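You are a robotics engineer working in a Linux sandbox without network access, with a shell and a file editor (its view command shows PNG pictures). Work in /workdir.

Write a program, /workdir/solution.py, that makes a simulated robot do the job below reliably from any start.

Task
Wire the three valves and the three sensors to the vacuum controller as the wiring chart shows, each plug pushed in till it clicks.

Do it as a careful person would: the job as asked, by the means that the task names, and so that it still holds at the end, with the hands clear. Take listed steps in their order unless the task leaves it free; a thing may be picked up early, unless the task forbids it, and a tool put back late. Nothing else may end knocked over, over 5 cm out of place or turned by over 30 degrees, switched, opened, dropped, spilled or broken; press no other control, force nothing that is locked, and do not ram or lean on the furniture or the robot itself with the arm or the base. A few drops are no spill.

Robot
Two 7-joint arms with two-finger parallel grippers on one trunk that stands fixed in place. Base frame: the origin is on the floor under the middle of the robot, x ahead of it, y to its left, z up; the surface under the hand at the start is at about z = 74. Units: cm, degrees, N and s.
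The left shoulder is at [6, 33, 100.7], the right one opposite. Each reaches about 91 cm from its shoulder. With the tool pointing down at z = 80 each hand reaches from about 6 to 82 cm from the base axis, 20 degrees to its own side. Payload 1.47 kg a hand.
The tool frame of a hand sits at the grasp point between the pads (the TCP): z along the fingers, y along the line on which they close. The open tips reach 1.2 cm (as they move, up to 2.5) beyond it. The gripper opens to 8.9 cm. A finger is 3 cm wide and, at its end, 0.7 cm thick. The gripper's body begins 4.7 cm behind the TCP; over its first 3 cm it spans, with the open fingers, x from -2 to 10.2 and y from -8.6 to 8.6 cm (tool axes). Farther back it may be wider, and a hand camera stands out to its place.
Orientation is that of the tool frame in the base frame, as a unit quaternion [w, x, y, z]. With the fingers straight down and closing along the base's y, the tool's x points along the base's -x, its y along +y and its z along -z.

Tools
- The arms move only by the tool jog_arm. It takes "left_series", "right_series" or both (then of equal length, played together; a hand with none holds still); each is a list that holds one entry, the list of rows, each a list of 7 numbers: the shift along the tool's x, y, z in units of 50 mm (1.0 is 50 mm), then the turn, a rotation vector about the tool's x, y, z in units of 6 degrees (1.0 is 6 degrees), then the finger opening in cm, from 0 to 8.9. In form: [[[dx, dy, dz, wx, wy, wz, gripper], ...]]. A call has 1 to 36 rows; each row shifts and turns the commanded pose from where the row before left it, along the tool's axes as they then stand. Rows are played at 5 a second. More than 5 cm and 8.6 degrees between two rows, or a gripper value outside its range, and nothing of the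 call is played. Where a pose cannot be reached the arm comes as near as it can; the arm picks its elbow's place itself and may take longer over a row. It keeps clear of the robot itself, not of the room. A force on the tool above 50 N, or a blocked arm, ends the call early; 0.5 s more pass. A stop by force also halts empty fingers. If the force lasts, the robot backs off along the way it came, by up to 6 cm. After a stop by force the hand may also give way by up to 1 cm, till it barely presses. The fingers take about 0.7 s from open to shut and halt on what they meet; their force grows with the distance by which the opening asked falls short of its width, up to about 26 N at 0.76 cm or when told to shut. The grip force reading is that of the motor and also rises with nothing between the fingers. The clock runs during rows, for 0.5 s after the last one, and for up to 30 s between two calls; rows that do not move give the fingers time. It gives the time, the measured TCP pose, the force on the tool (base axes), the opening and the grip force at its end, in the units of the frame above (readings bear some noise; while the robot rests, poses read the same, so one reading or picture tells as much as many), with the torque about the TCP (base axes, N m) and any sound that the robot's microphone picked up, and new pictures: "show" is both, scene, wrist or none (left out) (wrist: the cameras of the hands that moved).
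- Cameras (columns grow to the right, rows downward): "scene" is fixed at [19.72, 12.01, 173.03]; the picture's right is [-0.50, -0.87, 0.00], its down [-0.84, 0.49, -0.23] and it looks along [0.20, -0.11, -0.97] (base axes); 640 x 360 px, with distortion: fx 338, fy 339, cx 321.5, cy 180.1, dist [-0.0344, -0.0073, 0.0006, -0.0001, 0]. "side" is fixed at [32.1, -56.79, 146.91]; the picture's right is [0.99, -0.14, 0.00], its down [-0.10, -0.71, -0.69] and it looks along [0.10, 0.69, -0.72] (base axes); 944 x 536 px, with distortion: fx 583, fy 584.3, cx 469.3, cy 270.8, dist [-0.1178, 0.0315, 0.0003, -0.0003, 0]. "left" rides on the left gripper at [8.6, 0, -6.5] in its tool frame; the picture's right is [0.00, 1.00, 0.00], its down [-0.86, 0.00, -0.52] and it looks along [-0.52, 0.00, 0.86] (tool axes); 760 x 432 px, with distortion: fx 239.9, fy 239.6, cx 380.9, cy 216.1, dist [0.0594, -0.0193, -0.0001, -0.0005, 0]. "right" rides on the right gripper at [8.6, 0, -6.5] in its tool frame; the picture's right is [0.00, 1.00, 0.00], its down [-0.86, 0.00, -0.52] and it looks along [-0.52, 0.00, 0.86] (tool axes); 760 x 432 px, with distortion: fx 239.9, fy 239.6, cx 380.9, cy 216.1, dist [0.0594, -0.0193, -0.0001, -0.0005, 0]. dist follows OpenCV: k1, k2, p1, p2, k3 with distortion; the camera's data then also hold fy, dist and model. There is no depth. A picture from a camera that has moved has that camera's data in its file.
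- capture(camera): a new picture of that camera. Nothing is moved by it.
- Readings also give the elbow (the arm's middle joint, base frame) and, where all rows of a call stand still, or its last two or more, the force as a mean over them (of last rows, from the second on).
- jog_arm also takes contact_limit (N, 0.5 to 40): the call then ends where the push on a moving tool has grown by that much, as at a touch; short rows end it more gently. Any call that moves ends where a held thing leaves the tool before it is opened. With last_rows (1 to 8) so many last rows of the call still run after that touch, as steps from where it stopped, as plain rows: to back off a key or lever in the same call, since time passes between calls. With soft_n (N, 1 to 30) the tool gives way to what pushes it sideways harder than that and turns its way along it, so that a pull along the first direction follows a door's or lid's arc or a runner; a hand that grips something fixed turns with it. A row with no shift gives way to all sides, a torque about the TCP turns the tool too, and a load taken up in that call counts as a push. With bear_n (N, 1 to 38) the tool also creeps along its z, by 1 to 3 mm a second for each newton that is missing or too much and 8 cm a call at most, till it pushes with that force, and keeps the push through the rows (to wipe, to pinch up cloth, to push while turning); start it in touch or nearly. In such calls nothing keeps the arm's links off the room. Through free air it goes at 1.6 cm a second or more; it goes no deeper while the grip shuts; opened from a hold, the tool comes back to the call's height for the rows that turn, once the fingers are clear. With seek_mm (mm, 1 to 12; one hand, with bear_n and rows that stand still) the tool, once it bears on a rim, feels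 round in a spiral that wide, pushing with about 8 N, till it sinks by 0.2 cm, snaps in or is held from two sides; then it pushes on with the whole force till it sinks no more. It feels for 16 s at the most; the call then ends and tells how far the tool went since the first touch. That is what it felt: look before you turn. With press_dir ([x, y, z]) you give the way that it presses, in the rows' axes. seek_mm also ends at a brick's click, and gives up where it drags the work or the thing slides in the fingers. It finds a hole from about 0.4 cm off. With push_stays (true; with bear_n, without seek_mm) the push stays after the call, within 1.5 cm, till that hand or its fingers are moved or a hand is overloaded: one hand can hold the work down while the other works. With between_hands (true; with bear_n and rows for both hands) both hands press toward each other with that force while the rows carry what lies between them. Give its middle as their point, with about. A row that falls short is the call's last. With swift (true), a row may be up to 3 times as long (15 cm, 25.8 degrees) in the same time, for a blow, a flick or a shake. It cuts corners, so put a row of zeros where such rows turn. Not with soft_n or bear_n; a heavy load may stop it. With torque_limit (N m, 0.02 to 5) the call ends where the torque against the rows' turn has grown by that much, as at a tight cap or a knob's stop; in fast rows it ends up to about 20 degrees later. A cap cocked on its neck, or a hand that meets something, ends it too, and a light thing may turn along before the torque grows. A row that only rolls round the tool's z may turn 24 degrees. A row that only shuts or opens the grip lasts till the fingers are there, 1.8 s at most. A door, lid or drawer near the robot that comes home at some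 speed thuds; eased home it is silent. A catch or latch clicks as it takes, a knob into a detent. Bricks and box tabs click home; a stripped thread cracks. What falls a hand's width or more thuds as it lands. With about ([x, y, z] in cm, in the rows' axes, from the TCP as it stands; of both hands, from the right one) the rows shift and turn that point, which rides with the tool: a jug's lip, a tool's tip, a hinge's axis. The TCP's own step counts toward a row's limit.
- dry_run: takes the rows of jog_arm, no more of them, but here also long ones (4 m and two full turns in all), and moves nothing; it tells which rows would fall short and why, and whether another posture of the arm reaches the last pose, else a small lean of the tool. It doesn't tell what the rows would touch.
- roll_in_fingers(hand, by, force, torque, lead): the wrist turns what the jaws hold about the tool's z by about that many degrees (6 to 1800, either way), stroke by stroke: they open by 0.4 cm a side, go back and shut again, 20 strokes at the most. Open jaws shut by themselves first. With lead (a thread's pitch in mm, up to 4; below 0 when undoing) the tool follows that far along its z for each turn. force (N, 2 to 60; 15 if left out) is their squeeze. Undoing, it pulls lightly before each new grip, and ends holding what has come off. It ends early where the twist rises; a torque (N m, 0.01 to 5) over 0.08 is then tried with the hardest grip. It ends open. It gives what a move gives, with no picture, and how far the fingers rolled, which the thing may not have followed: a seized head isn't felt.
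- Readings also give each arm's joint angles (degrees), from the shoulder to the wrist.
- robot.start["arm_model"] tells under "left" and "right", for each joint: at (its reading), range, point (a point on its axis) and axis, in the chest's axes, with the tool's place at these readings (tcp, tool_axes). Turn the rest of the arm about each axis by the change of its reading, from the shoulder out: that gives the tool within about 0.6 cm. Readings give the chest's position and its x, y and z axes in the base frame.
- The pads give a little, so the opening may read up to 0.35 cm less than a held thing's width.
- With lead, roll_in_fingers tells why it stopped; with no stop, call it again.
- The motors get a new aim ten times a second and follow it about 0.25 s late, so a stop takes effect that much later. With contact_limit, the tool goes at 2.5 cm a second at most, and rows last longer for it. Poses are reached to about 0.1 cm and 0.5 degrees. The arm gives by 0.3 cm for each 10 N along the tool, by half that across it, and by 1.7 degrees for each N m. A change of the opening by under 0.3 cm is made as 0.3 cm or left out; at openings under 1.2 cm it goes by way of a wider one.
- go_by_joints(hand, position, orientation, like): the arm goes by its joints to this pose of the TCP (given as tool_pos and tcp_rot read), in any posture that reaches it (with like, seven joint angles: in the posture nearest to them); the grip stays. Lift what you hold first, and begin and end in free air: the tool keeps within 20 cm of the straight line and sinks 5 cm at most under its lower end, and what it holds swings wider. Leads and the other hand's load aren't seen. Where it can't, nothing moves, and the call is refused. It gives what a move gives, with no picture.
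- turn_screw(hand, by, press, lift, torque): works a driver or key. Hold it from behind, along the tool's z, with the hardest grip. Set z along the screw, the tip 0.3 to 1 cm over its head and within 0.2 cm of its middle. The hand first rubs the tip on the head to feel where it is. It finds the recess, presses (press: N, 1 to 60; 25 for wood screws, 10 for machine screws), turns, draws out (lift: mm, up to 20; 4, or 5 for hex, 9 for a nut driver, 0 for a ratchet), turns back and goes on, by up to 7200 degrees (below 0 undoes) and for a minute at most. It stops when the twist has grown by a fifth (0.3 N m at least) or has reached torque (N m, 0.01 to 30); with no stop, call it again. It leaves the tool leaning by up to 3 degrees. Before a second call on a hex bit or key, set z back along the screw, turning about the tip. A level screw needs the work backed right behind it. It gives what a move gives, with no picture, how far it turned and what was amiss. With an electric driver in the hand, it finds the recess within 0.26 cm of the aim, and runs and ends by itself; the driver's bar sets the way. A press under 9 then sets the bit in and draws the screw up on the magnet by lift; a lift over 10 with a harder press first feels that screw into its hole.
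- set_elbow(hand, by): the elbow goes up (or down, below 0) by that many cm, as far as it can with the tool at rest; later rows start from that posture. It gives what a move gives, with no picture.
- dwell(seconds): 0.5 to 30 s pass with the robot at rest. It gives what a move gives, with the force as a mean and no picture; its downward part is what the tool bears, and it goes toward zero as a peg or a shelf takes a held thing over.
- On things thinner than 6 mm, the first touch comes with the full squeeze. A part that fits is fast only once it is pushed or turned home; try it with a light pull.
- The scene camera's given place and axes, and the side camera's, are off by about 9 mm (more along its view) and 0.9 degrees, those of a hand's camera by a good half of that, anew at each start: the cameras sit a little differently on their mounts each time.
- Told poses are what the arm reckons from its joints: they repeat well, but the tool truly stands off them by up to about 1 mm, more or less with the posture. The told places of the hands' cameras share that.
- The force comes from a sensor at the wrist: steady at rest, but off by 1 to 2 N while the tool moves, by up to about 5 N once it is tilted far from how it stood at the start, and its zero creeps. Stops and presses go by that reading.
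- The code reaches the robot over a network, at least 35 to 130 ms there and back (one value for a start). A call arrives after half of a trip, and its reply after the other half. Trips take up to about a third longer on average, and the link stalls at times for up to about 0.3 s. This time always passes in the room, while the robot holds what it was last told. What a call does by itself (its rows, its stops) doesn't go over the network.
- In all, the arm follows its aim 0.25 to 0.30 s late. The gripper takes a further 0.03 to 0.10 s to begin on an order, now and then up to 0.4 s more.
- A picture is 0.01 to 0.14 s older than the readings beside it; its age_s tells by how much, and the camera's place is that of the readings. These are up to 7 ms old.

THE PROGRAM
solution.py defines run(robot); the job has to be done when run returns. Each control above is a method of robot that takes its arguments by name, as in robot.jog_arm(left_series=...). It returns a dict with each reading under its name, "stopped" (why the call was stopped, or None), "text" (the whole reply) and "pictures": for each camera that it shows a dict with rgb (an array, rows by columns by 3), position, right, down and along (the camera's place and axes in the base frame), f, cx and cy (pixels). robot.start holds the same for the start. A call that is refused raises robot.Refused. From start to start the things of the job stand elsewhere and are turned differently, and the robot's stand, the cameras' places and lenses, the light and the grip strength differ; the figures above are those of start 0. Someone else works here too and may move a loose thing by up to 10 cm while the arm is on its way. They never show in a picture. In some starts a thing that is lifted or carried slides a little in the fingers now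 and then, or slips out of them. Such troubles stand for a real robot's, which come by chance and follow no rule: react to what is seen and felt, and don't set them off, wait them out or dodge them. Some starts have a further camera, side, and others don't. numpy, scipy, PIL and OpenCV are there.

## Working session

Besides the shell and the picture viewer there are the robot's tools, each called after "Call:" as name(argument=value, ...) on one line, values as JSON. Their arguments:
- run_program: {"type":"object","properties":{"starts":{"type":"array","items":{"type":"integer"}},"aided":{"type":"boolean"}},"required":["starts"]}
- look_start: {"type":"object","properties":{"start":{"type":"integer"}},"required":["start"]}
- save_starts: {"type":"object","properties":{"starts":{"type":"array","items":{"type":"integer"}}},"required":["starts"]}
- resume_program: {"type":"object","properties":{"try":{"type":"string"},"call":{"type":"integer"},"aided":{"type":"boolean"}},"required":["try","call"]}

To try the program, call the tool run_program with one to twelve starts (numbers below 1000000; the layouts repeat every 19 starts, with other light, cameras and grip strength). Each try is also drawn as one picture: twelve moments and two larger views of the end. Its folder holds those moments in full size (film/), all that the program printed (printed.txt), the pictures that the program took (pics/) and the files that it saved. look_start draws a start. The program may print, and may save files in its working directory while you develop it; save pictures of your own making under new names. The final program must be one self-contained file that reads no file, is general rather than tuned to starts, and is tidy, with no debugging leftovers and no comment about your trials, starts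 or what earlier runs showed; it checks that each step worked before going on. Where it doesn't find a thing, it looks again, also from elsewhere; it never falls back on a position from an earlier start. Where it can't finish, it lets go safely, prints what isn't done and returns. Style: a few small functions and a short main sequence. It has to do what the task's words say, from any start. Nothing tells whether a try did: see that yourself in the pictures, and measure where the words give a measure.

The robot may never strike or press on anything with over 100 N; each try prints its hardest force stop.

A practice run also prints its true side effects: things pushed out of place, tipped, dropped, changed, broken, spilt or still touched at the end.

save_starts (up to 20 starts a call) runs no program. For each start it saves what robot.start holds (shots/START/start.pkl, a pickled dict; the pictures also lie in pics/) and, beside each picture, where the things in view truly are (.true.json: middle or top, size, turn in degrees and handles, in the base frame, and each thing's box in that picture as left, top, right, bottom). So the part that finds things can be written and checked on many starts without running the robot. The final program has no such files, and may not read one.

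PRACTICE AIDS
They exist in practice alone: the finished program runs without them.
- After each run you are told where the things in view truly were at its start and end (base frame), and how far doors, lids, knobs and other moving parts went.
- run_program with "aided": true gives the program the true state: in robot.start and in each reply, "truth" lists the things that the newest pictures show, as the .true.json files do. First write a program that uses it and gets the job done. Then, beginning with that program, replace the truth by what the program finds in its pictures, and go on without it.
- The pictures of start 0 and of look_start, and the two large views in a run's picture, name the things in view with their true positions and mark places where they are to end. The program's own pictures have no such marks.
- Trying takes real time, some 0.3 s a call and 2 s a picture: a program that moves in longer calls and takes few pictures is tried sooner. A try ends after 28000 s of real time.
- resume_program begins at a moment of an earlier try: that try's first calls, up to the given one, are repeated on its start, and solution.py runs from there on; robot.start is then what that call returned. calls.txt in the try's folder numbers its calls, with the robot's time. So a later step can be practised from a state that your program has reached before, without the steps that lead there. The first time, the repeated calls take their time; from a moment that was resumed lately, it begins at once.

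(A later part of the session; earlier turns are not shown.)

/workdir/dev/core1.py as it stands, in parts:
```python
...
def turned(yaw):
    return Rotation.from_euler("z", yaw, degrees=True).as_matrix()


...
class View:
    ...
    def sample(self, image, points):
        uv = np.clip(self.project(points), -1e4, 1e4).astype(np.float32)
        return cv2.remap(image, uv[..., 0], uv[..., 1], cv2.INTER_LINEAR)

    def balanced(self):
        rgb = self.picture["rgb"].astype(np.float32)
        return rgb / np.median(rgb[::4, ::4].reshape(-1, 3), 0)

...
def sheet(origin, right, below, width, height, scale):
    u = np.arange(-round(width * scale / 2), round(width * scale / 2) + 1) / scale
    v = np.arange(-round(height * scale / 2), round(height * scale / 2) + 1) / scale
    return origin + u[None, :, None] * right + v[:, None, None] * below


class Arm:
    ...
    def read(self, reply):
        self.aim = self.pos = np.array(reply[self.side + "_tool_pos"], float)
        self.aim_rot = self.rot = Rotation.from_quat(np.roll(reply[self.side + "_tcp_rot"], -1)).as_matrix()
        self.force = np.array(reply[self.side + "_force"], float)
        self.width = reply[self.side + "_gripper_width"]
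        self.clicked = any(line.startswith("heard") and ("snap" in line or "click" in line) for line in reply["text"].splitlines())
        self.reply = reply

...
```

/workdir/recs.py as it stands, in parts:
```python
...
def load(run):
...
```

View /workdir/v/z.png

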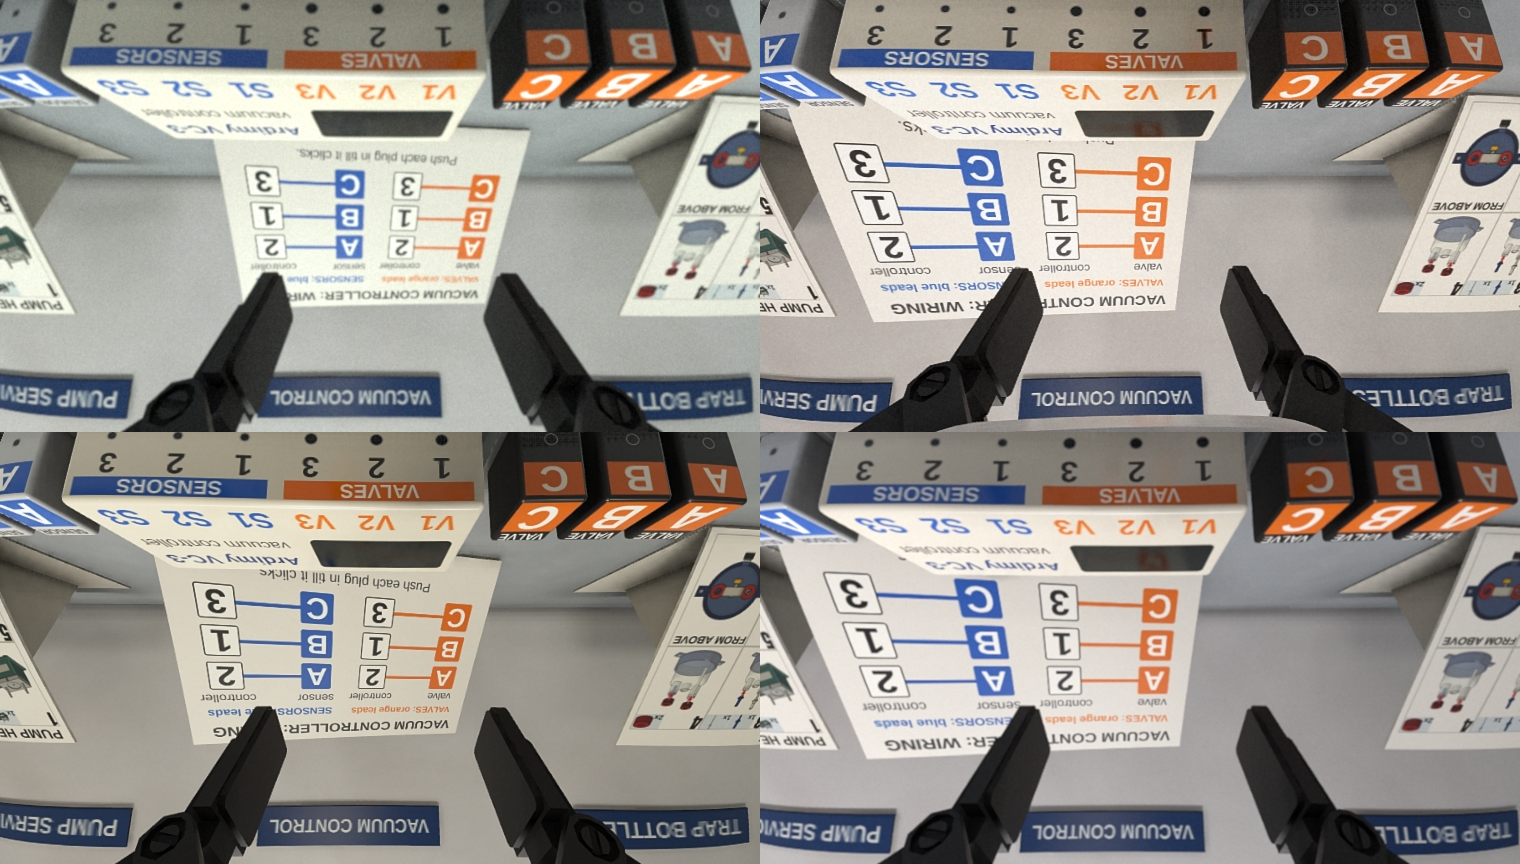

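```bash
cd /workdir && cat > dev/chart.py <<'EOF'


def glyph(ink):
    """The largest blot of ink, scaled to a standard size and contrast."""
    labels, count = ndi.label(ink)
    if not count:
        return np.zeros(400)
    blot = labels == np.bincount(labels[ink]).argmax()
    shape = cv2.resize(blot[ndi.find_objects(blot.astype(int))[0]].astype(np.float32), (20, 20), interpolation=cv2.INTER_AREA)
    shape = cv2.GaussianBlur(shape, (0, 0), 1.2).ravel()
    return (shape - shape.mean()) / (20 * shape.std() + 1e-6)


def spell(inks, characters):
    """Which of the characters each picture shows, each being used once; None if that is unclear."""
    types = [glyph(cv2.putText(np.zeros((120, 120), np.uint8), c, (20, 100), cv2.FONT_HERSHEY_SIMPLEX, 3.5, 255, 14) > 0) for c in characters]
    match = np.array([glyph(ink) for ink in inks]) @ np.array(types).T
    best, second = sorted(permutations(range(3)), key=lambda order: -match[range(3), order].sum())[:2]
    log('  spell', characters, best, match[range(3), best], match[range(3), best].sum() - match[range(3), second].sum())
    return best if match[range(3), best].sum() > match[range(3), second].sum() + 0.4 else None


def read_chart(view, sign, points):
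    """(device, controller socket) for each row of one colour: a lettered square with a line to a numbered box."""
    grey = view.sample(view.balanced().mean(2), points)
    tint = sign * view.sample(view.tint(), points)
    labels, _ = ndi.label(tint > 0.15)
    letters, digits = [], []
    for k, (rows, columns) in enumerate(ndi.find_objects(labels), 1):
        shape = ndi.binary_fill_holes(labels[rows, columns] == k)
        thickness = shape.sum(0)
        size, length = thickness.max(), len(thickness)
        if size < 16 or not 2 < length / size < 4.5 or thickness[:size].mean() < 0.7 * size or thickness[-length // 3:].max() > 0.4 * size:
            continue
        square = ndi.binary_opening(shape, np.ones((size // 2, size // 2)))
        letters.append(ndi.binary_erosion(square, iterations=2) & (tint[rows, columns] < 0.5 * tint[rows, columns][square].max()))
        middle = columns.stop + 0.5 * square.sum() / size, rows.start + np.nonzero(shape[:, -5:])[0].mean()
        box = cv2.getRectSubPix(grey, (int(0.75 * size), int(0.85 * size)), middle)
        digits.append(box < (box.min() + box.max()) / 2)
    log('  chart rows', len(letters), dbg=(letters, digits))
    if len(letters) == 3:
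        devices, sockets = spell(letters, "ABC"), spell(digits, "123")
        return devices and sockets and list(zip(devices, sockets))
EOF
cat > t_chart.py <<'EOF'
import pickle,numpy as np
np.set_printoptions(precision=2, suppress=True, linewidth=250)
exec(''.join(open('/workdir/dev/%s.py'%i).read() for i in ('core1','core2','core3','chart')))
G=[];out=[]
def log(*a,dbg=None,**k):
    if dbg: G.append(np.hstack([cv2.resize(x.astype(np.uint8)*255,(60,40)) for x in (dbg[0]+dbg[1]+[np.zeros((5,5))]*6)[:6]]))
    else: out.append('%s %.2f'%(a[3],a[4]))
ims=[]
for s in (4,6,7,8,11,12,15,16):
    D=pickle.load(open('runs/006_start%d/log.pkl'%s,'rb'))
    c=D['left_chart']; v=View(c['pic'])
    centre=np.array(c['pos'])+[2,-6,-17]
    pts=sheet(centre+[20,0,10],-Y,-turned(0)@[0.3,0,0.954],60,36,10)
    ims.append(v.sample(c['pic']['rgb'],pts)[:,:,::-1])
    out.clear()
    print(s,[read_chart(v,sg,pts) for sg in (1,-1)],*out)
g=np.vstack([np.hstack(G[i:i+4]) for i in range(0,16,4)])
a=np.hstack([cv2.resize(i,(360,216)) for i in ims[:4]])
cv2.imwrite('v/z.png',np.vstack([a,np.dstack([g]*3)]))
print(c['pos'])
EOF
python3 t_chart.py
```

```text
4 [None, None] [0.79 0.19 0.82] 0.61 [0.86 0.4  0.39] 0.04
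6 [None, None] [0.94 0.82 0.97] 0.83 [ 0.92 -0.25  0.74] 0.09 [0.9  0.72 0.93] 0.74 [0.82 0.02 0.79] 0.20
7 [None, None] [0.75 0.7  0.93] 0.75 [0.88 0.3  0.51] 0.07 [0.96 0.85 0.95] 0.91 [ 0.94 -0.2   0.68] 0.04
8 [None, None] [0.95 0.66 0.94] 0.76 [ 0.94 -0.17  0.72] 0.09 [0.92 0.49 0.89] 0.65 [ 0.8  -0.18  0.63] 0.07
11 [None, None] [0.69 0.54 0.88] 0.69 [0.86 0.35 0.42] 0.09 [0.95 0.85 0.97] 0.90 [0.95 0.17 0.39] 0.04
12 [None, None] [0.96 0.68 0.93] 0.87 [ 0.89 -0.22  0.69] 0.15 [0.82 0.4  0.87] 0.69 [ 0.81 -0.16  0.64] 0.20
15 [None, None] [0.92 0.78 0.94] 0.83 [0.94 0.18 0.34] 0.03 [0.95 0.6  0.92] 0.72 [ 0.88  0.11 -0.04] 0.31
16 [None, None] [0.88 0.75 0.96] 0.75 [0.95 0.21 0.36] 0.01 [0.96 0.79 0.94] 0.87 [ 0.93  0.31 -0.12] 0.27
[47.    2.33 94.11]
```

View /workdir/v/z.png

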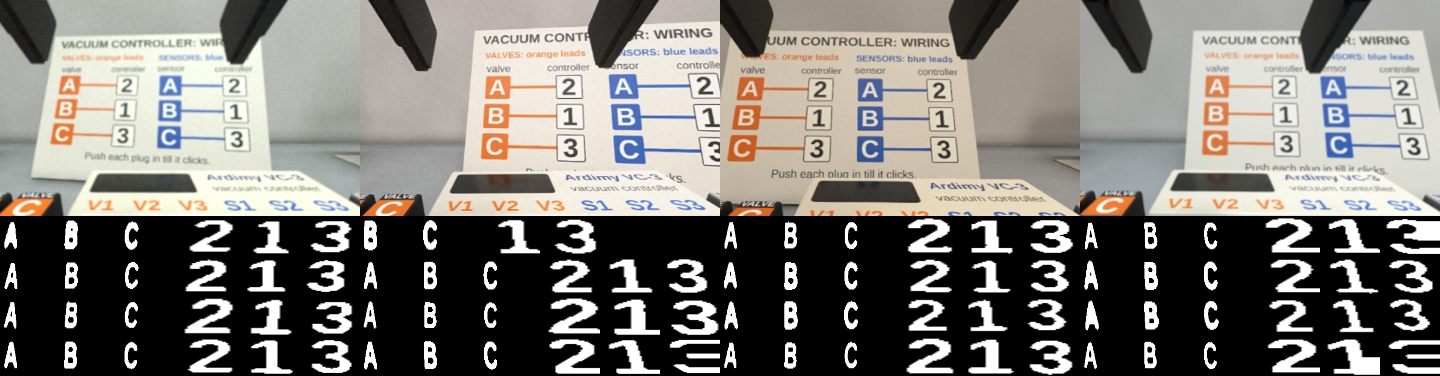

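```bash
cd /workdir && python3 - <<'EOF'
s=open('dev/chart.py').read()
s=s.replace('''

def glyph(ink):''','''

STROKES = {
    "A": [(0, 10), (5, 0), (8, 7), (2, 7), (8, 7), (10, 10)],
    "B": [(0, 5), (7, 5), (9, 2), (7, 0), (0, 0), (0, 10), (7, 10), (10, 7), (7, 5)],
    "C": [(10, 2), (7, 0), (3, 0), (0, 3), (0, 7), (3, 10), (7, 10), (10, 8)],
    "1": [(1, 2), (5, 0), (5, 10), (0, 10), (10, 10)],
    "2": [(0, 2), (3, 0), (7, 0), (10, 2), (9, 4), (0, 9), (0, 10), (10, 10)],
    "3": [(0, 2), (3, 0), (7, 0), (9, 2), (8, 4), (4, 5), (8, 5), (10, 7), (7, 10), (3, 10), (0, 8)],
}


def glyph(ink):''')
s=s.replace('''cv2.putText(np.zeros((120, 120), np.uint8), c, (20, 100), cv2.FONT_HERSHEY_SIMPLEX, 3.5, 255, 14) > 0''','''cv2.polylines(np.zeros((140, 140), np.uint8), [10 * np.int32(STROKES[c]) + 20], False, 1, 24) > 0''')
s=s.replace("        if size < 16 or","        if size>14 and 0: print(size,length,thickness[:size].mean(),thickness[-length // 3:].max())\n        if size < 16 or")
open('dev/chart.py','w').write(s)
EOF
sed -i 's/60,36,10)/84,40,10)/' t_chart.py; python3 t_chart.py; sed -i 's/size>14 and 0/size>14 and 1/' dev/chart.py; python3 t_chart.py | head -32 | tr '\n' ';' | cut -c1-900; sed -i '/size>14 and/d' dev/chart.py
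```

```text
4 [[(0, 1), (1, 0), (2, 2)], None] [0.79 0.31 0.84] 0.67 [0.87 0.76 0.73] 0.70
6 [[(0, 1), (1, 0), (2, 2)], [(0, 1), (1, 0), (2, 2)]] [0.9  0.75 0.96] 0.91 [0.94 0.86 0.86] 0.84 [0.88 0.84 0.91] 0.88 [0.74 0.82 0.75] 0.60
7 [[(0, 1), (1, 0), (2, 2)], [(0, 1), (1, 0), (2, 2)]] [0.74 0.54 0.93] 0.67 [0.91 0.82 0.77] 0.83 [0.94 0.91 0.94] 1.12 [0.91 0.9  0.83] 0.77
8 [[(0, 1), (1, 0), (2, 2)], [(0, 1), (1, 0), (2, 2)]] [0.93 0.77 0.95] 0.91 [0.93 0.87 0.81] 0.75 [0.92 0.7  0.9 ] 0.81 [0.7 0.8 0.7] 0.58
11 [[(0, 1), (1, 0), (2, 2)], [(0, 1), (1, 0), (2, 2)]] [0.68 0.37 0.88] 0.61 [0.88 0.81 0.68] 0.70 [0.93 0.87 0.96] 1.06 [0.94 0.89 0.79] 0.71
12 [[(0, 1), (1, 0), (2, 2)], [(0, 1), (1, 0), (2, 2)]] [0.95 0.91 0.94] 1.15 [0.86 0.9  0.81] 0.78 [0.83 0.72 0.88] 0.93 [0.7  0.77 0.73] 0.69
15 [[(0, 1), (1, 0), (2, 2)], [(0, 1), (1, 0), (2, 2)]] [0.91 0.68 0.95] 0.77 [0.93 0.89 0.82] 0.76 [0.93 0.78 0.92] 0.94 [0.8  0.82 0.71] 0.66
16 [[(0, 1), (1, 0), (2, 2)], [(0, 1), (1, 0), (2, 2)]] [0.88 0.72 0.96] 0.84 [0.96 0.91 0.86] 0.91 [0.93 0.89 0.94] 1.02 [0.87 0.83 0.77] 0.75
[47.    2.33 94.11]
15 8 11.25 10;33 96 30.87878787878788 5;35 100 32.2 5;37 103 34.08108108108108 5;27 37 19.88888888888889 13;37 114 18.16216216216216 36;37 101 21.216216216216218 37;17 23 11.176470588235293 9;18 19 10.166666666666666 18;17 19 11.941176470588236 15;17 23 8.176470588235293 17;15 23 9.333333333333334 15;33 41 31.87878787878788 32;35 108 33.285714285714285 3;38 111 36.76315789473684 3;22 98 9.045454545454545 22;4 [[(0, 1), (1, 0), (2, 2)], None] [0.79 0.31 0.84] 0.67 [0.87 0.76 0.73] 0.70;18 14 14.785714285714286 15;39 120 37.35897435897436 5;42 124 40.0 6;45 128 42.51111111111111 6;17 37 10.647058823529411 17;36 97 19.75 35;24 45 21.375 13;35 108 16.914285714285715 34;15 20 11.733333333333333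 14;17 23 7.352941176470588 17;15 22 8.733333333333333 15;17 23 10.117647058823529 7;17 19 10.058823529411764 17;41 136 39.24390243902439 6;44 141 42.29545454545455 6;
```

```bash
cd /workdir && cat build.sh && wc -l dev/*.py && cat dev/core1.py dev/core2.py
```

```text
cat dev/core1.py dev/core2.py dev/core3.py dev/core4.py dev/dbg.py > solution.py
   53 dev/chart.py
  119 dev/core1.py
   71 dev/core2.py
  118 dev/core3.py
  270 dev/core4.py
   50 dev/dbg.py
   14 dev/e1.py
   26 dev/e2.py
   36 dev/e3.py
   24 dev/e4.py
   14 dev/e5.py
   18 dev/e6.py
   25 dev/e7.py
   45 dev/lib0.py
  883 total
from collections import namedtuple
from itertools import permutations

import cv2
import numpy as np
from scipy import ndimage as ndi
from scipy.optimize import least_squares, linear_sum_assignment, minimize
from scipy.spatial.transform import Rotation

X, Y, Z = np.eye(3)
BENCH_Z = 74.0
SOCKET_Y = np.array([25.3, 20.6, 15.9, 9.5, 5.7, 1.9, -1.9, -5.7, -9.5, -15.9, -20.6, -25.3])
SOCKET_Z = 3.55
OPEN = 8.9


def turned(yaw):
    return Rotation.from_euler("z", yaw, degrees=True).as_matrix()


def down(yaw=0.0, pitch=0.0):
    return Rotation.from_euler("ZY", [yaw, pitch], degrees=True).as_matrix() @ np.diag([-1.0, 1.0, -1.0])


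class View:
    def __init__(self, picture, mount=np.zeros(6)):
        self.picture = picture
        told = np.array([picture["right"], picture["down"], picture["along"]], float).T
        self.axes = told @ Rotation.from_rotvec(mount[3:], degrees=True).as_matrix()
        self.place = np.array(picture["position"], float) + told @ mount[:3]

    def project(self, points):
        p = self.picture
        c = (np.asarray(points, float) - self.place) @ self.axes
        x, y = np.moveaxis(c[..., :2] / np.maximum(c[..., 2:], 1e-3), -1, 0)
        k1, k2, p1, p2, k3 = p["dist"]
        r = np.minimum(x * x + y * y, 4.0)
        u = x * k + 2 * p1 * x * y + p2 * (r + 2 * x * x)
        v = y * k + 2 * p2 * x * y + p1 * (r + 2 * y * y)
        return np.stack([p["f"] * u + p["cx"], p["fy"] * v + p["cy"]], -1)

    def sample(self, image, points):
        uv = np.clip(self.project(points), -1e4, 1e4).astype(np.float32)
        return cv2.remap(image, uv[..., 0], uv[..., 1], cv2.INTER_LINEAR)

    def balanced(self):
        rgb = self.picture["rgb"].astype(np.float32)
        return rgb / np.median(rgb[::4, ::4].reshape(-1, 3), 0)

    def tint(self):
        rgb = self.balanced()
        return (rgb[..., 0] - rgb[..., 2]) / (rgb[..., 0] + rgb[..., 2] + 0.2)


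def sheet(origin, right, below, width, height, scale):
    u = np.arange(-round(width * scale / 2), round(width * scale / 2) + 1) / scale
    v = np.arange(-round(height * scale / 2), round(height * scale / 2) + 1) / scale
    return origin + u[None, :, None] * right + v[:, None, None] * below


class Arm:
    """One arm: goal is the pose last asked for, aim the commanded pose that new rows add to."""

    def __init__(self, robot, side):
        self.robot, self.side, self.mount = robot, side, np.zeros(6)
        self.read(robot.start)
        self.goal, self.goal_rot, self.grip = self.pos, self.rot, OPEN

    def read(self, reply):
        self.aim = self.pos = np.array(reply[self.side + "_tool_pos"], float)
        self.aim_rot = self.rot = Rotation.from_quat(np.roll(reply[self.side + "_tcp_rot"], -1)).as_matrix()
        self.force = np.array(reply[self.side + "_force"], float)
        self.width = reply[self.side + "_gripper_width"]
        self.clicked = any(line.startswith("heard") and ("snap" in line or "click" in line) for line in reply["text"].splitlines())
        self.reply = reply

    def move(self, pos=None, rot=None, grip=None, step=3.0, rest=0, loaded=False, **options):
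        """Go straight to a pose; False if the call was stopped. Under load the tool lags behind its aim."""
        pos = self.goal if pos is None else np.array(pos, float)
        rot = self.goal_rot if rot is None else rot
        self.goal, self.goal_rot, self.grip = pos, rot, self.grip if grip is None else grip
        shift, turn = pos - self.aim, Rotation.from_matrix(self.aim_rot.T @ rot).as_rotvec(degrees=True)
        n = int(min(36 - rest, np.ceil(max(np.linalg.norm(shift) / step, np.linalg.norm(turn) / 7, 1))))
        axes = [self.aim_rot @ Rotation.from_rotvec(turn * i / n, degrees=True).as_matrix() for i in range(n)]
        rows = [[*(shift @ a / n / 5).tolist(), *(turn / n / 6).tolist(), self.grip] for a in axes]
        rows += [[0.0] * 6 + [self.grip]] * rest
        self.read(self.robot.jog_arm(**{self.side + "_series": [rows]}, **options))
        if self.reply["stopped"]:
            self.goal, self.goal_rot = self.pos, self.rot
        elif loaded:
            self.aim, self.aim_rot = pos, rot
        return not self.reply["stopped"]

    def set_grip(self, grip):
        self.move(self.aim, self.aim_rot, grip, rest=2)

    def look(self):
        return View(self.robot.capture(camera=self.side)["pictures"][self.side], self.mount)


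def label_pattern(scale):
    y, z = sheet(np.array([0, 1.8]), np.array([-1, 0]), np.array([0, -1]), 56, 3.6, scale).transpose(2, 0, 1)
    bars = (abs(y) > 0.45) & (abs(y) < 11.3) & (z > 2.7)
    tags = (abs(abs(y)[..., None] - SOCKET_Y[:3]).min(-1) < 1.65) & (z > 1.45)
    return ((bars | tags) * np.sign(y)).astype(np.float32)


def spot_rig(view):
    """Rough place and yaw of the socket row, from the pattern of its coloured labels."""
    tint, pattern, best = view.tint(), label_pattern(4), (0.0, None, None)
    for yaw in range(-12, 13, 3):
        for x in np.arange(35, 80, 0.4):
            points = sheet(np.array([x, 0, BENCH_Z + SOCKET_Z + 1.8]), -turned(yaw) @ Y, -Z, 110, 4.6, 4)
            match = cv2.matchTemplate(view.sample(tint, points), pattern, cv2.TM_CCORR_NORMED)
            _, score, _, (u, v) = cv2.minMaxLoc(match)
            if score > best[0]:
                best = score, points[v + len(pattern) // 2, u + pattern.shape[1] // 2] - 1.8 * Z, yaw
    return best


def peak(score):
    """Highest value of a map and its place (column, row) from the map's middle, between pixels."""
    v, u = np.unravel_index(score[1:-1, 1:-1].argmax(), score[1:-1, 1:-1].shape)
    around = score[v:v + 3, u:u + 3]
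    fine = [np.clip((c - a) / max(2 * (2 * b - a - c), 1e-9), -0.5, 0.5) for a, b, c in (around[1], around[:, 1])]
    return around[1, 1], np.array([u + 1, v + 1]) + fine - (np.array(score.shape[::-1]) - 1) / 2


def fingertips(fingers):
    """Pixels of the two open fingertips, in a picture where only the fingers are dark."""
    tips = []
    for left in (215, 440):
        part = cv2.resize(fingers[230:320, left:left + 110], None, fx=4, fy=4, interpolation=cv2.INTER_CUBIC)
        dark = part < (np.percentile(part, 5) + np.percentile(part, 70)) / 2
        labels, _ = ndi.label(dark)
        rows, columns = np.nonzero(labels == np.bincount(labels[dark]).argmax())
        top = np.sort(rows)[100] - 3
        tips.append([left + (columns[rows < top + 28].mean() - 1.5) / 4, 230 + (top - 2) / 4])
    return np.array(tips)


def socket_pattern(index, scale):
    r = np.linalg.norm(sheet(np.zeros(3), X, Y, 1.3, 1.3, scale), axis=-1)
    shape = np.exp(-((r - 0.36) / 0.09) ** 2) if index < 3 else -1 / (1 + np.exp((r - (0.35 if index < 6 else 0.25)) / 0.04))
    return shape.astype(np.float32)


def socket_pixels(view, sockets, yaw, fingers, reach):
    """(index, pixel) of each socket that this view shows within reach of where it is expected."""
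    grey, found, across = view.picture["rgb"].mean(2).astype(np.float32), [], -turned(yaw) @ Y
    for index, socket in enumerate(sockets):
        sight = socket - view.place
        if sight @ turned(yaw) @ X < 0.5 * np.linalg.norm(sight):
            continue
        points = sheet(socket, across, -Z, 1.3 + 2 * reach, 1.3 + 2 * reach, 20)
        score, (u, v) = peak(cv2.matchTemplate(view.sample(grey, points), socket_pattern(index, 20), cv2.TM_CCOEFF_NORMED))
        centre = socket + (u * across - v * Z) / 20
        free = view.sample(fingers, sheet(centre, across, -Z, 1.3, 1.3, 5)).min() > 0.5 * np.median(fingers)
        if free and score > (0.45 if index < 3 else 0.75):
            found.append((index, view.project(centre)))
    return found


def socket_row(x, yaw, z, offsets):
    return np.array([x, 0, z]) + np.outer(offsets, turned(yaw) @ Y)


def calibrate(shots, centre, yaw):
    """Fit the camera's true mount and the socket row to the fingertips and sockets in several shots."""
    fingers = np.max([s["picture"]["rgb"].mean(2) for s in shots], 0).astype(np.float32)
    tips = fingertips(fingers)
    tip_places = [shots[0]["pos"] + shots[0]["rot"] @ (FINGERTIP * [1, side, 1]) for side in (-1, 1)]

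    def row(q):
        return q[6:9] + np.outer(SOCKET_Y + q[10:], turned(q[9]) @ Y)

    def misfit(q, seen):
        errors = [q[:3] / 5, q[3:6] / 1.0, q[10:] / 0.3, 3 * (View(shots[0]["picture"], q[:6]).project(tip_places) - tips).ravel()]
        for shot, found in zip(shots, seen):
            view = View(shot["picture"], q[:6])
            errors += [view.project(row(q)[index]) - pixel for index, pixel in found]
        return np.concatenate(errors)

    q = np.r_[np.zeros(6), centre, yaw, np.zeros(12)]
    for reach in (0.9, 0.5, 0.3):
        seen = [socket_pixels(View(s["picture"], q[:6]), row(q), q[9], fingers, reach) for s in shots]
        q = least_squares(misfit, q, args=(seen,), loss="soft_l1").x
    return q, row(q), seen, misfit(q, seen)
FINGERTIP = np.array([1.5, 4.87, 1.13])
```

```bash
cd /workdir && cat dev/core3.py dev/chart.py dev/dbg.py
```

```text
PLUG_R, PLUG_HALF, TAIL, CORD = 0.65, 1.3, 2.5, 28.6


def heading(yaw):
    return np.stack([np.cos(np.radians(yaw)), np.sin(np.radians(yaw)), np.zeros_like(yaw, float)], -1)


def wrapped(angle):
    return (angle + 180) % 360 - 180


def read_at(image, pixels, outside=0.0):
    return ndi.map_coordinates(image, np.moveaxis(pixels[..., ::-1], -1, 0), order=1, cval=outside)


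def patch(u0, u1, v0, v1):
    u, v = np.meshgrid(np.linspace(u0, u1, 2 + int((u1 - u0) * 6)), np.linspace(v0, v1, 2 + int((v1 - v0) * 6)))
    return np.stack([u.ravel(), v.ravel(), 0 * u.ravel()], -1)


BODY = patch(-1.15, 1.15, -0.5, 0.5)
RIM = np.vstack([patch(-1.2, 1.2, 0.85, 1.1), patch(-1.2, 1.2, -1.1, -0.85), patch(1.7, 2.0, -0.6, 0.6)])
SLEEVE = patch(-2.25, -1.8, -0.12, 0.12)
AROUND = patch(-1.9, 1.9, -1.1, 1.1)
PADS = np.vstack([patch(-2.5, 0.7, 0.95, 1.95), patch(-2.5, 0.7, -1.95, -0.95)])
Plug = namedtuple("Plug", "place yaw")


def plug_maps(view, sign):
    rgb = view.balanced()
    colour = np.clip((sign * view.tint() - 0.08) / 0.3, 0, 1)
    black = np.clip((0.75 - rgb.max(2) / cv2.GaussianBlur(np.clip(rgb.mean(2), 0.3, 1.3), (0, 0), 15)) / 0.4, 0, 1)
    return colour, black


def mean_over(view, image, places, yaw, points):
    return read_at(image, view.project(places[..., None, :] + points @ turned(yaw).T)).mean(-1)


def find_plugs(view, sign, places):
    """The plugs of one colour that lie at some of the places, the clearest first."""
    colour, black = plug_maps(view, sign)
    places = places[ndi.uniform_filter(view.sample(colour, places), 3) > 0.9]
    if not len(places):
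        return []
    yaws = np.arange(-180.0, 180, 10)
    scores = np.array([mean_over(view, colour, places, yaw, BODY) - mean_over(view, colour, places, yaw, RIM)
                       + 0.3 * mean_over(view, black, places, yaw, SLEEVE) for yaw in yaws])
    best, yaws, plugs = scores.max(0), yaws[scores.argmax(0)], []
    while best.max() > 0.8:
        i = best.argmax()
        log('   plug score', best[i], places[i], yaws[i], level=2)
        plugs.append(refined(view, colour, black, Plug(places[i], yaws[i])))
        best[np.linalg.norm(places - places[i], axis=1) < 1.3] = 0
    return plugs


def refined(view, colour, black, plug):
    """The plug's pose fitted to its outline."""
    edge = np.minimum(PLUG_HALF + 0.05 - abs(AROUND[:, 0]), PLUG_R - abs(AROUND[:, 1]))
    weight = np.tanh(edge / 0.1) * np.exp(-(edge / 0.35) ** 2)

    def misfit(q):
        points = plug.place + [q[0], q[1], 0] + AROUND @ turned(plug.yaw + 20 * q[2]).T
        return -(read_at(colour, view.project(points)) * weight).mean()

    q = minimize(misfit, np.zeros(3), method="Nelder-Mead",
                 options=dict(initial_simplex=np.vstack([np.zeros(3), 0.2 * np.eye(3)]), xatol=0.005, fatol=1.0)).x
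    return Plug(plug.place + [q[0], q[1], 0], plug.yaw + 20 * q[2])


def clutter(view, plug):
    """Share of the fingers' landing places beside a plug that cords and other plugs take up."""
    return mean_over(view, np.clip((abs(view.tint()) - 0.12) / 0.2, 0, 1), plug.place, plug.yaw, PADS)


def trace_costs(view, sign, plugs, z):
    """costs[i, j]: how badly a smooth cord of the right length fits the picture from plug i to plug j."""
    yaws = np.array([plug.yaw for plug in plugs])
    tails = np.array([plug.place for plug in plugs]) - TAIL * heading(yaws)
    stretch = (view.place[2] - z) / (view.place[2] - tails[:, 2])
    extra = np.linalg.norm((tails - view.place)[:, :2], axis=1) * (stretch - 1)
    tails = view.place + (tails - view.place) * stretch[:, None]
    tint = cv2.GaussianBlur(sign * view.tint(), (0, 0), 0.8)
    typical = np.median(read_at(tint, view.project(tails[:, None] + patch(-1.5, -1.4, -0.6, 0.6) @ np.array(
        [turned(yaw).T for yaw in yaws]))).max(1))
    gap = (1 - np.clip(tint / max(typical, 0.1), 0, 1)) ** 2
    costs, step, bends = np.full((len(tails),) * 2, 25.0), 0.4, np.arange(-25.0, 26, 5)
    for i in range(len(tails)):
        at, angle, cost = tails[i][None], np.array([yaws[i] + 180.0]), np.zeros(1)
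        for n in range(1, int((CORD + 6) / step)):
            angle = (angle[:, None] + bends).ravel()
            at = np.repeat(at, len(bends), 0) + step * heading(angle)
            cost = (cost[:, None] + (bends / 25) ** 2).ravel() + read_at(gap, view.project(at), 0.3)
            order = cost.argsort()
            cells = np.round(np.c_[at[:, :2] / 0.15, angle / 5]).astype(int) @ [10 ** 6, 10 ** 3, 1]
            keep = order[np.sort(np.unique(cells[order], return_index=True)[1])[:1200]]
            at, angle, cost = at[keep], angle[keep], cost[keep]
            if n * step > CORD - 5:
                miss = ((at[:, None] - tails) ** 2).sum(-1) / 0.35 ** 2 + (wrapped(angle[:, None] - yaws) / 20) ** 2
                length = (n * step - CORD - 0.5 * (extra[i] + extra)) / (1.0 + 0.5 * (extra[i] + extra))
                costs[i] = np.minimum(costs[i], (cost[:, None] + miss).min(0) + length ** 2)
    return np.minimum(costs, costs.T)


def pairings(items):
    if not items:
        yield []
    for other in items[1:]:
        for rest in pairings([item for item in items[1:] if item != other]):
            yield [(items[0], other)] + rest


def abreast(a, b):
    along, across, _ = abs((b.place - a.place) @ turned(a.yaw))
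    return abs(wrapped(a.yaw - b.yaw)) < 12 and along < 1.6 and across < 5.6


STROKES = {
    "A": [(0, 10), (5, 0), (8, 7), (2, 7), (8, 7), (10, 10)],
    "B": [(0, 5), (7, 5), (9, 2), (7, 0), (0, 0), (0, 10), (7, 10), (10, 7), (7, 5)],
    "C": [(10, 2), (7, 0), (3, 0), (0, 3), (0, 7), (3, 10), (7, 10), (10, 8)],
    "1": [(1, 2), (5, 0), (5, 10), (0, 10), (10, 10)],
    "2": [(0, 2), (3, 0), (7, 0), (10, 2), (9, 4), (0, 9), (0, 10), (10, 10)],
    "3": [(0, 2), (3, 0), (7, 0), (9, 2), (8, 4), (4, 5), (8, 5), (10, 7), (7, 10), (3, 10), (0, 8)],
}


def glyph(ink):
    """The largest blot of ink, scaled to a standard size and contrast."""
    labels, count = ndi.label(ink)
    if not count:
        return np.zeros(400)
    blot = labels == np.bincount(labels[ink]).argmax()
    shape = cv2.resize(blot[ndi.find_objects(blot.astype(int))[0]].astype(np.float32), (20, 20), interpolation=cv2.INTER_AREA)
    shape = cv2.GaussianBlur(shape, (0, 0), 1.2).ravel()
    return (shape - shape.mean()) / (20 * shape.std() + 1e-6)


def spell(inks, characters):
    """Which of the characters each picture shows, each being used once; None if that is unclear."""
    types = [glyph(cv2.polylines(np.zeros((140, 140), np.uint8), [10 * np.int32(STROKES[c]) + 20], False, 1, 24) > 0) for c in characters]
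    match = np.array([glyph(ink) for ink in inks]) @ np.array(types).T
    best, second = sorted(permutations(range(3)), key=lambda order: -match[range(3), order].sum())[:2]
    log('  spell', characters, best, match[range(3), best], match[range(3), best].sum() - match[range(3), second].sum())
    return best if match[range(3), best].sum() > match[range(3), second].sum() + 0.4 else None


def read_chart(view, sign, points):
    """(device, controller socket) for each row of one colour: a lettered square with a line to a numbered box."""
    grey = view.sample(view.balanced().mean(2), points)
    tint = sign * view.sample(view.tint(), points)
    labels, _ = ndi.label(tint > 0.15)
    letters, digits = [], []
    for k, (rows, columns) in enumerate(ndi.find_objects(labels), 1):
        shape = ndi.binary_fill_holes(labels[rows, columns] == k)
        thickness = shape.sum(0)
        size, length = thickness.max(), len(thickness)
        if size < 16 or not 2 < length / size < 4.5 or thickness[:size].mean() < 0.7 * size or thickness[-length // 3:].max() > 0.4 * size:
            continue
        square = ndi.binary_opening(shape, np.ones((size // 2, size // 2)))
        letters.append(ndi.binary_erosion(square, iterations=2) & (tint[rows, columns] < 0.5 * tint[rows, columns][square].max()))
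        middle = columns.stop + 0.5 * square.sum() / size, rows.start + np.nonzero(shape[:, -5:])[0].mean()
        box = cv2.getRectSubPix(grey, (int(0.75 * size), int(0.85 * size)), middle)
        digits.append(box < (box.min() + box.max()) / 2)
    log('  chart rows', len(letters), dbg=(letters, digits))
    if len(letters) == 3:
        devices, sockets = spell(letters, "ABC"), spell(digits, "123")
        return devices and sockets and list(zip(devices, sockets))


# ---- development logging ----
import pickle
np.set_printoptions(precision=2, suppress=True, linewidth=250)
DBG = dict(n=0, last=None, recs=[], t=0)
def _fmt(a):
    if isinstance(a, (float, np.floating)): return '%.2f' % a
    if isinstance(a, (list, tuple)): return '(' + ' '.join(_fmt(x) for x in a) + ')'
    return str(a)
def log(*a, level=1, pic=None, **kw):
    line = ' '.join(_fmt(x) for x in a)
    if pic:
        DBG['n'] += 1
        name = '%03d_%s' % (DBG['n'], pic)
        line = '[%s] ' % name + line
        r = DBG['last']
        arm = kw.pop('arm', None)
        p = list(r['pictures'].values())[0]
        rec = dict(name=name, pic={k: v for k, v in p.items() if k != 'rgb'}, jpg=cv2.imencode('.png', p['rgb'][:, :, ::-1])[1], truth=r.get('truth'),
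                   mount=DBG.get('mount'), pos=DBG['pose'][0], rot=DBG['pose'][1], call=DBG['calls'], kw={k: (tuple(v) if isinstance(v, tuple) else v) for k, v in kw.items()})
        with open('recs.pkl', 'ab') as f: pickle.dump(rec, f)
        if r.get('truth'):
            P = [t for t in r['truth'] if 'plug' in t['name']]
            at = kw['plug'].place if kw.get('plug') else arm.pos + arm.rot @ [-1, 0, 2] if arm else None
            if at is not None and P:
                t = min(P, key=lambda t: np.linalg.norm(t['centre'] - at))
                if np.linalg.norm(t['centre'] - at) < 2:
                    if arm: line += ' TRUE %s yaw %s tilt %s' % ((t['centre'] - arm.pos) @ arm.rot, t['yaw'], t['tilt'])
                    else: line += ' TRUE %s dyaw %.0f tilt %s' % ((t['centre'] - at) @ turned(kw['plug'].yaw), wrapped(2 * (t['yaw'] - 90 - kw['plug'].yaw)) / 2, t['tilt'])
    with open('log.txt', 'a') as f: f.write('%s%4d %s\n' % ('#' if level > 1 else ' ', DBG.get('calls', 0), line))
def log_start(robot):
    DBG['calls'] = 0
    def wrap(name):
        fn = getattr(robot, name)
        def call(*a, **k):
            r = fn(*a, **k); DBG['calls'] += 1
            if name == 'capture': DBG['last'] = r
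            elif name != 'dry_run':
                DBG['t'] = r.get('time')
                extra = [l for l in r['text'].split('\n') if not l.startswith(('time', 'left', 'right', 'chest'))]
                if extra: log('      >', ' | '.join(extra)[:260], level=2)
            return r
        setattr(robot, name, call)
    for n in ('jog_arm', 'capture', 'dwell', 'go_by_joints', 'dry_run', 'set_elbow'): wrap(n)
    look = Arm.look
    def look2(self):
        DBG['mount'] = self.mount; DBG['pose'] = self.pos, self.rot
        return look(self)
    Arm.look = look2
```

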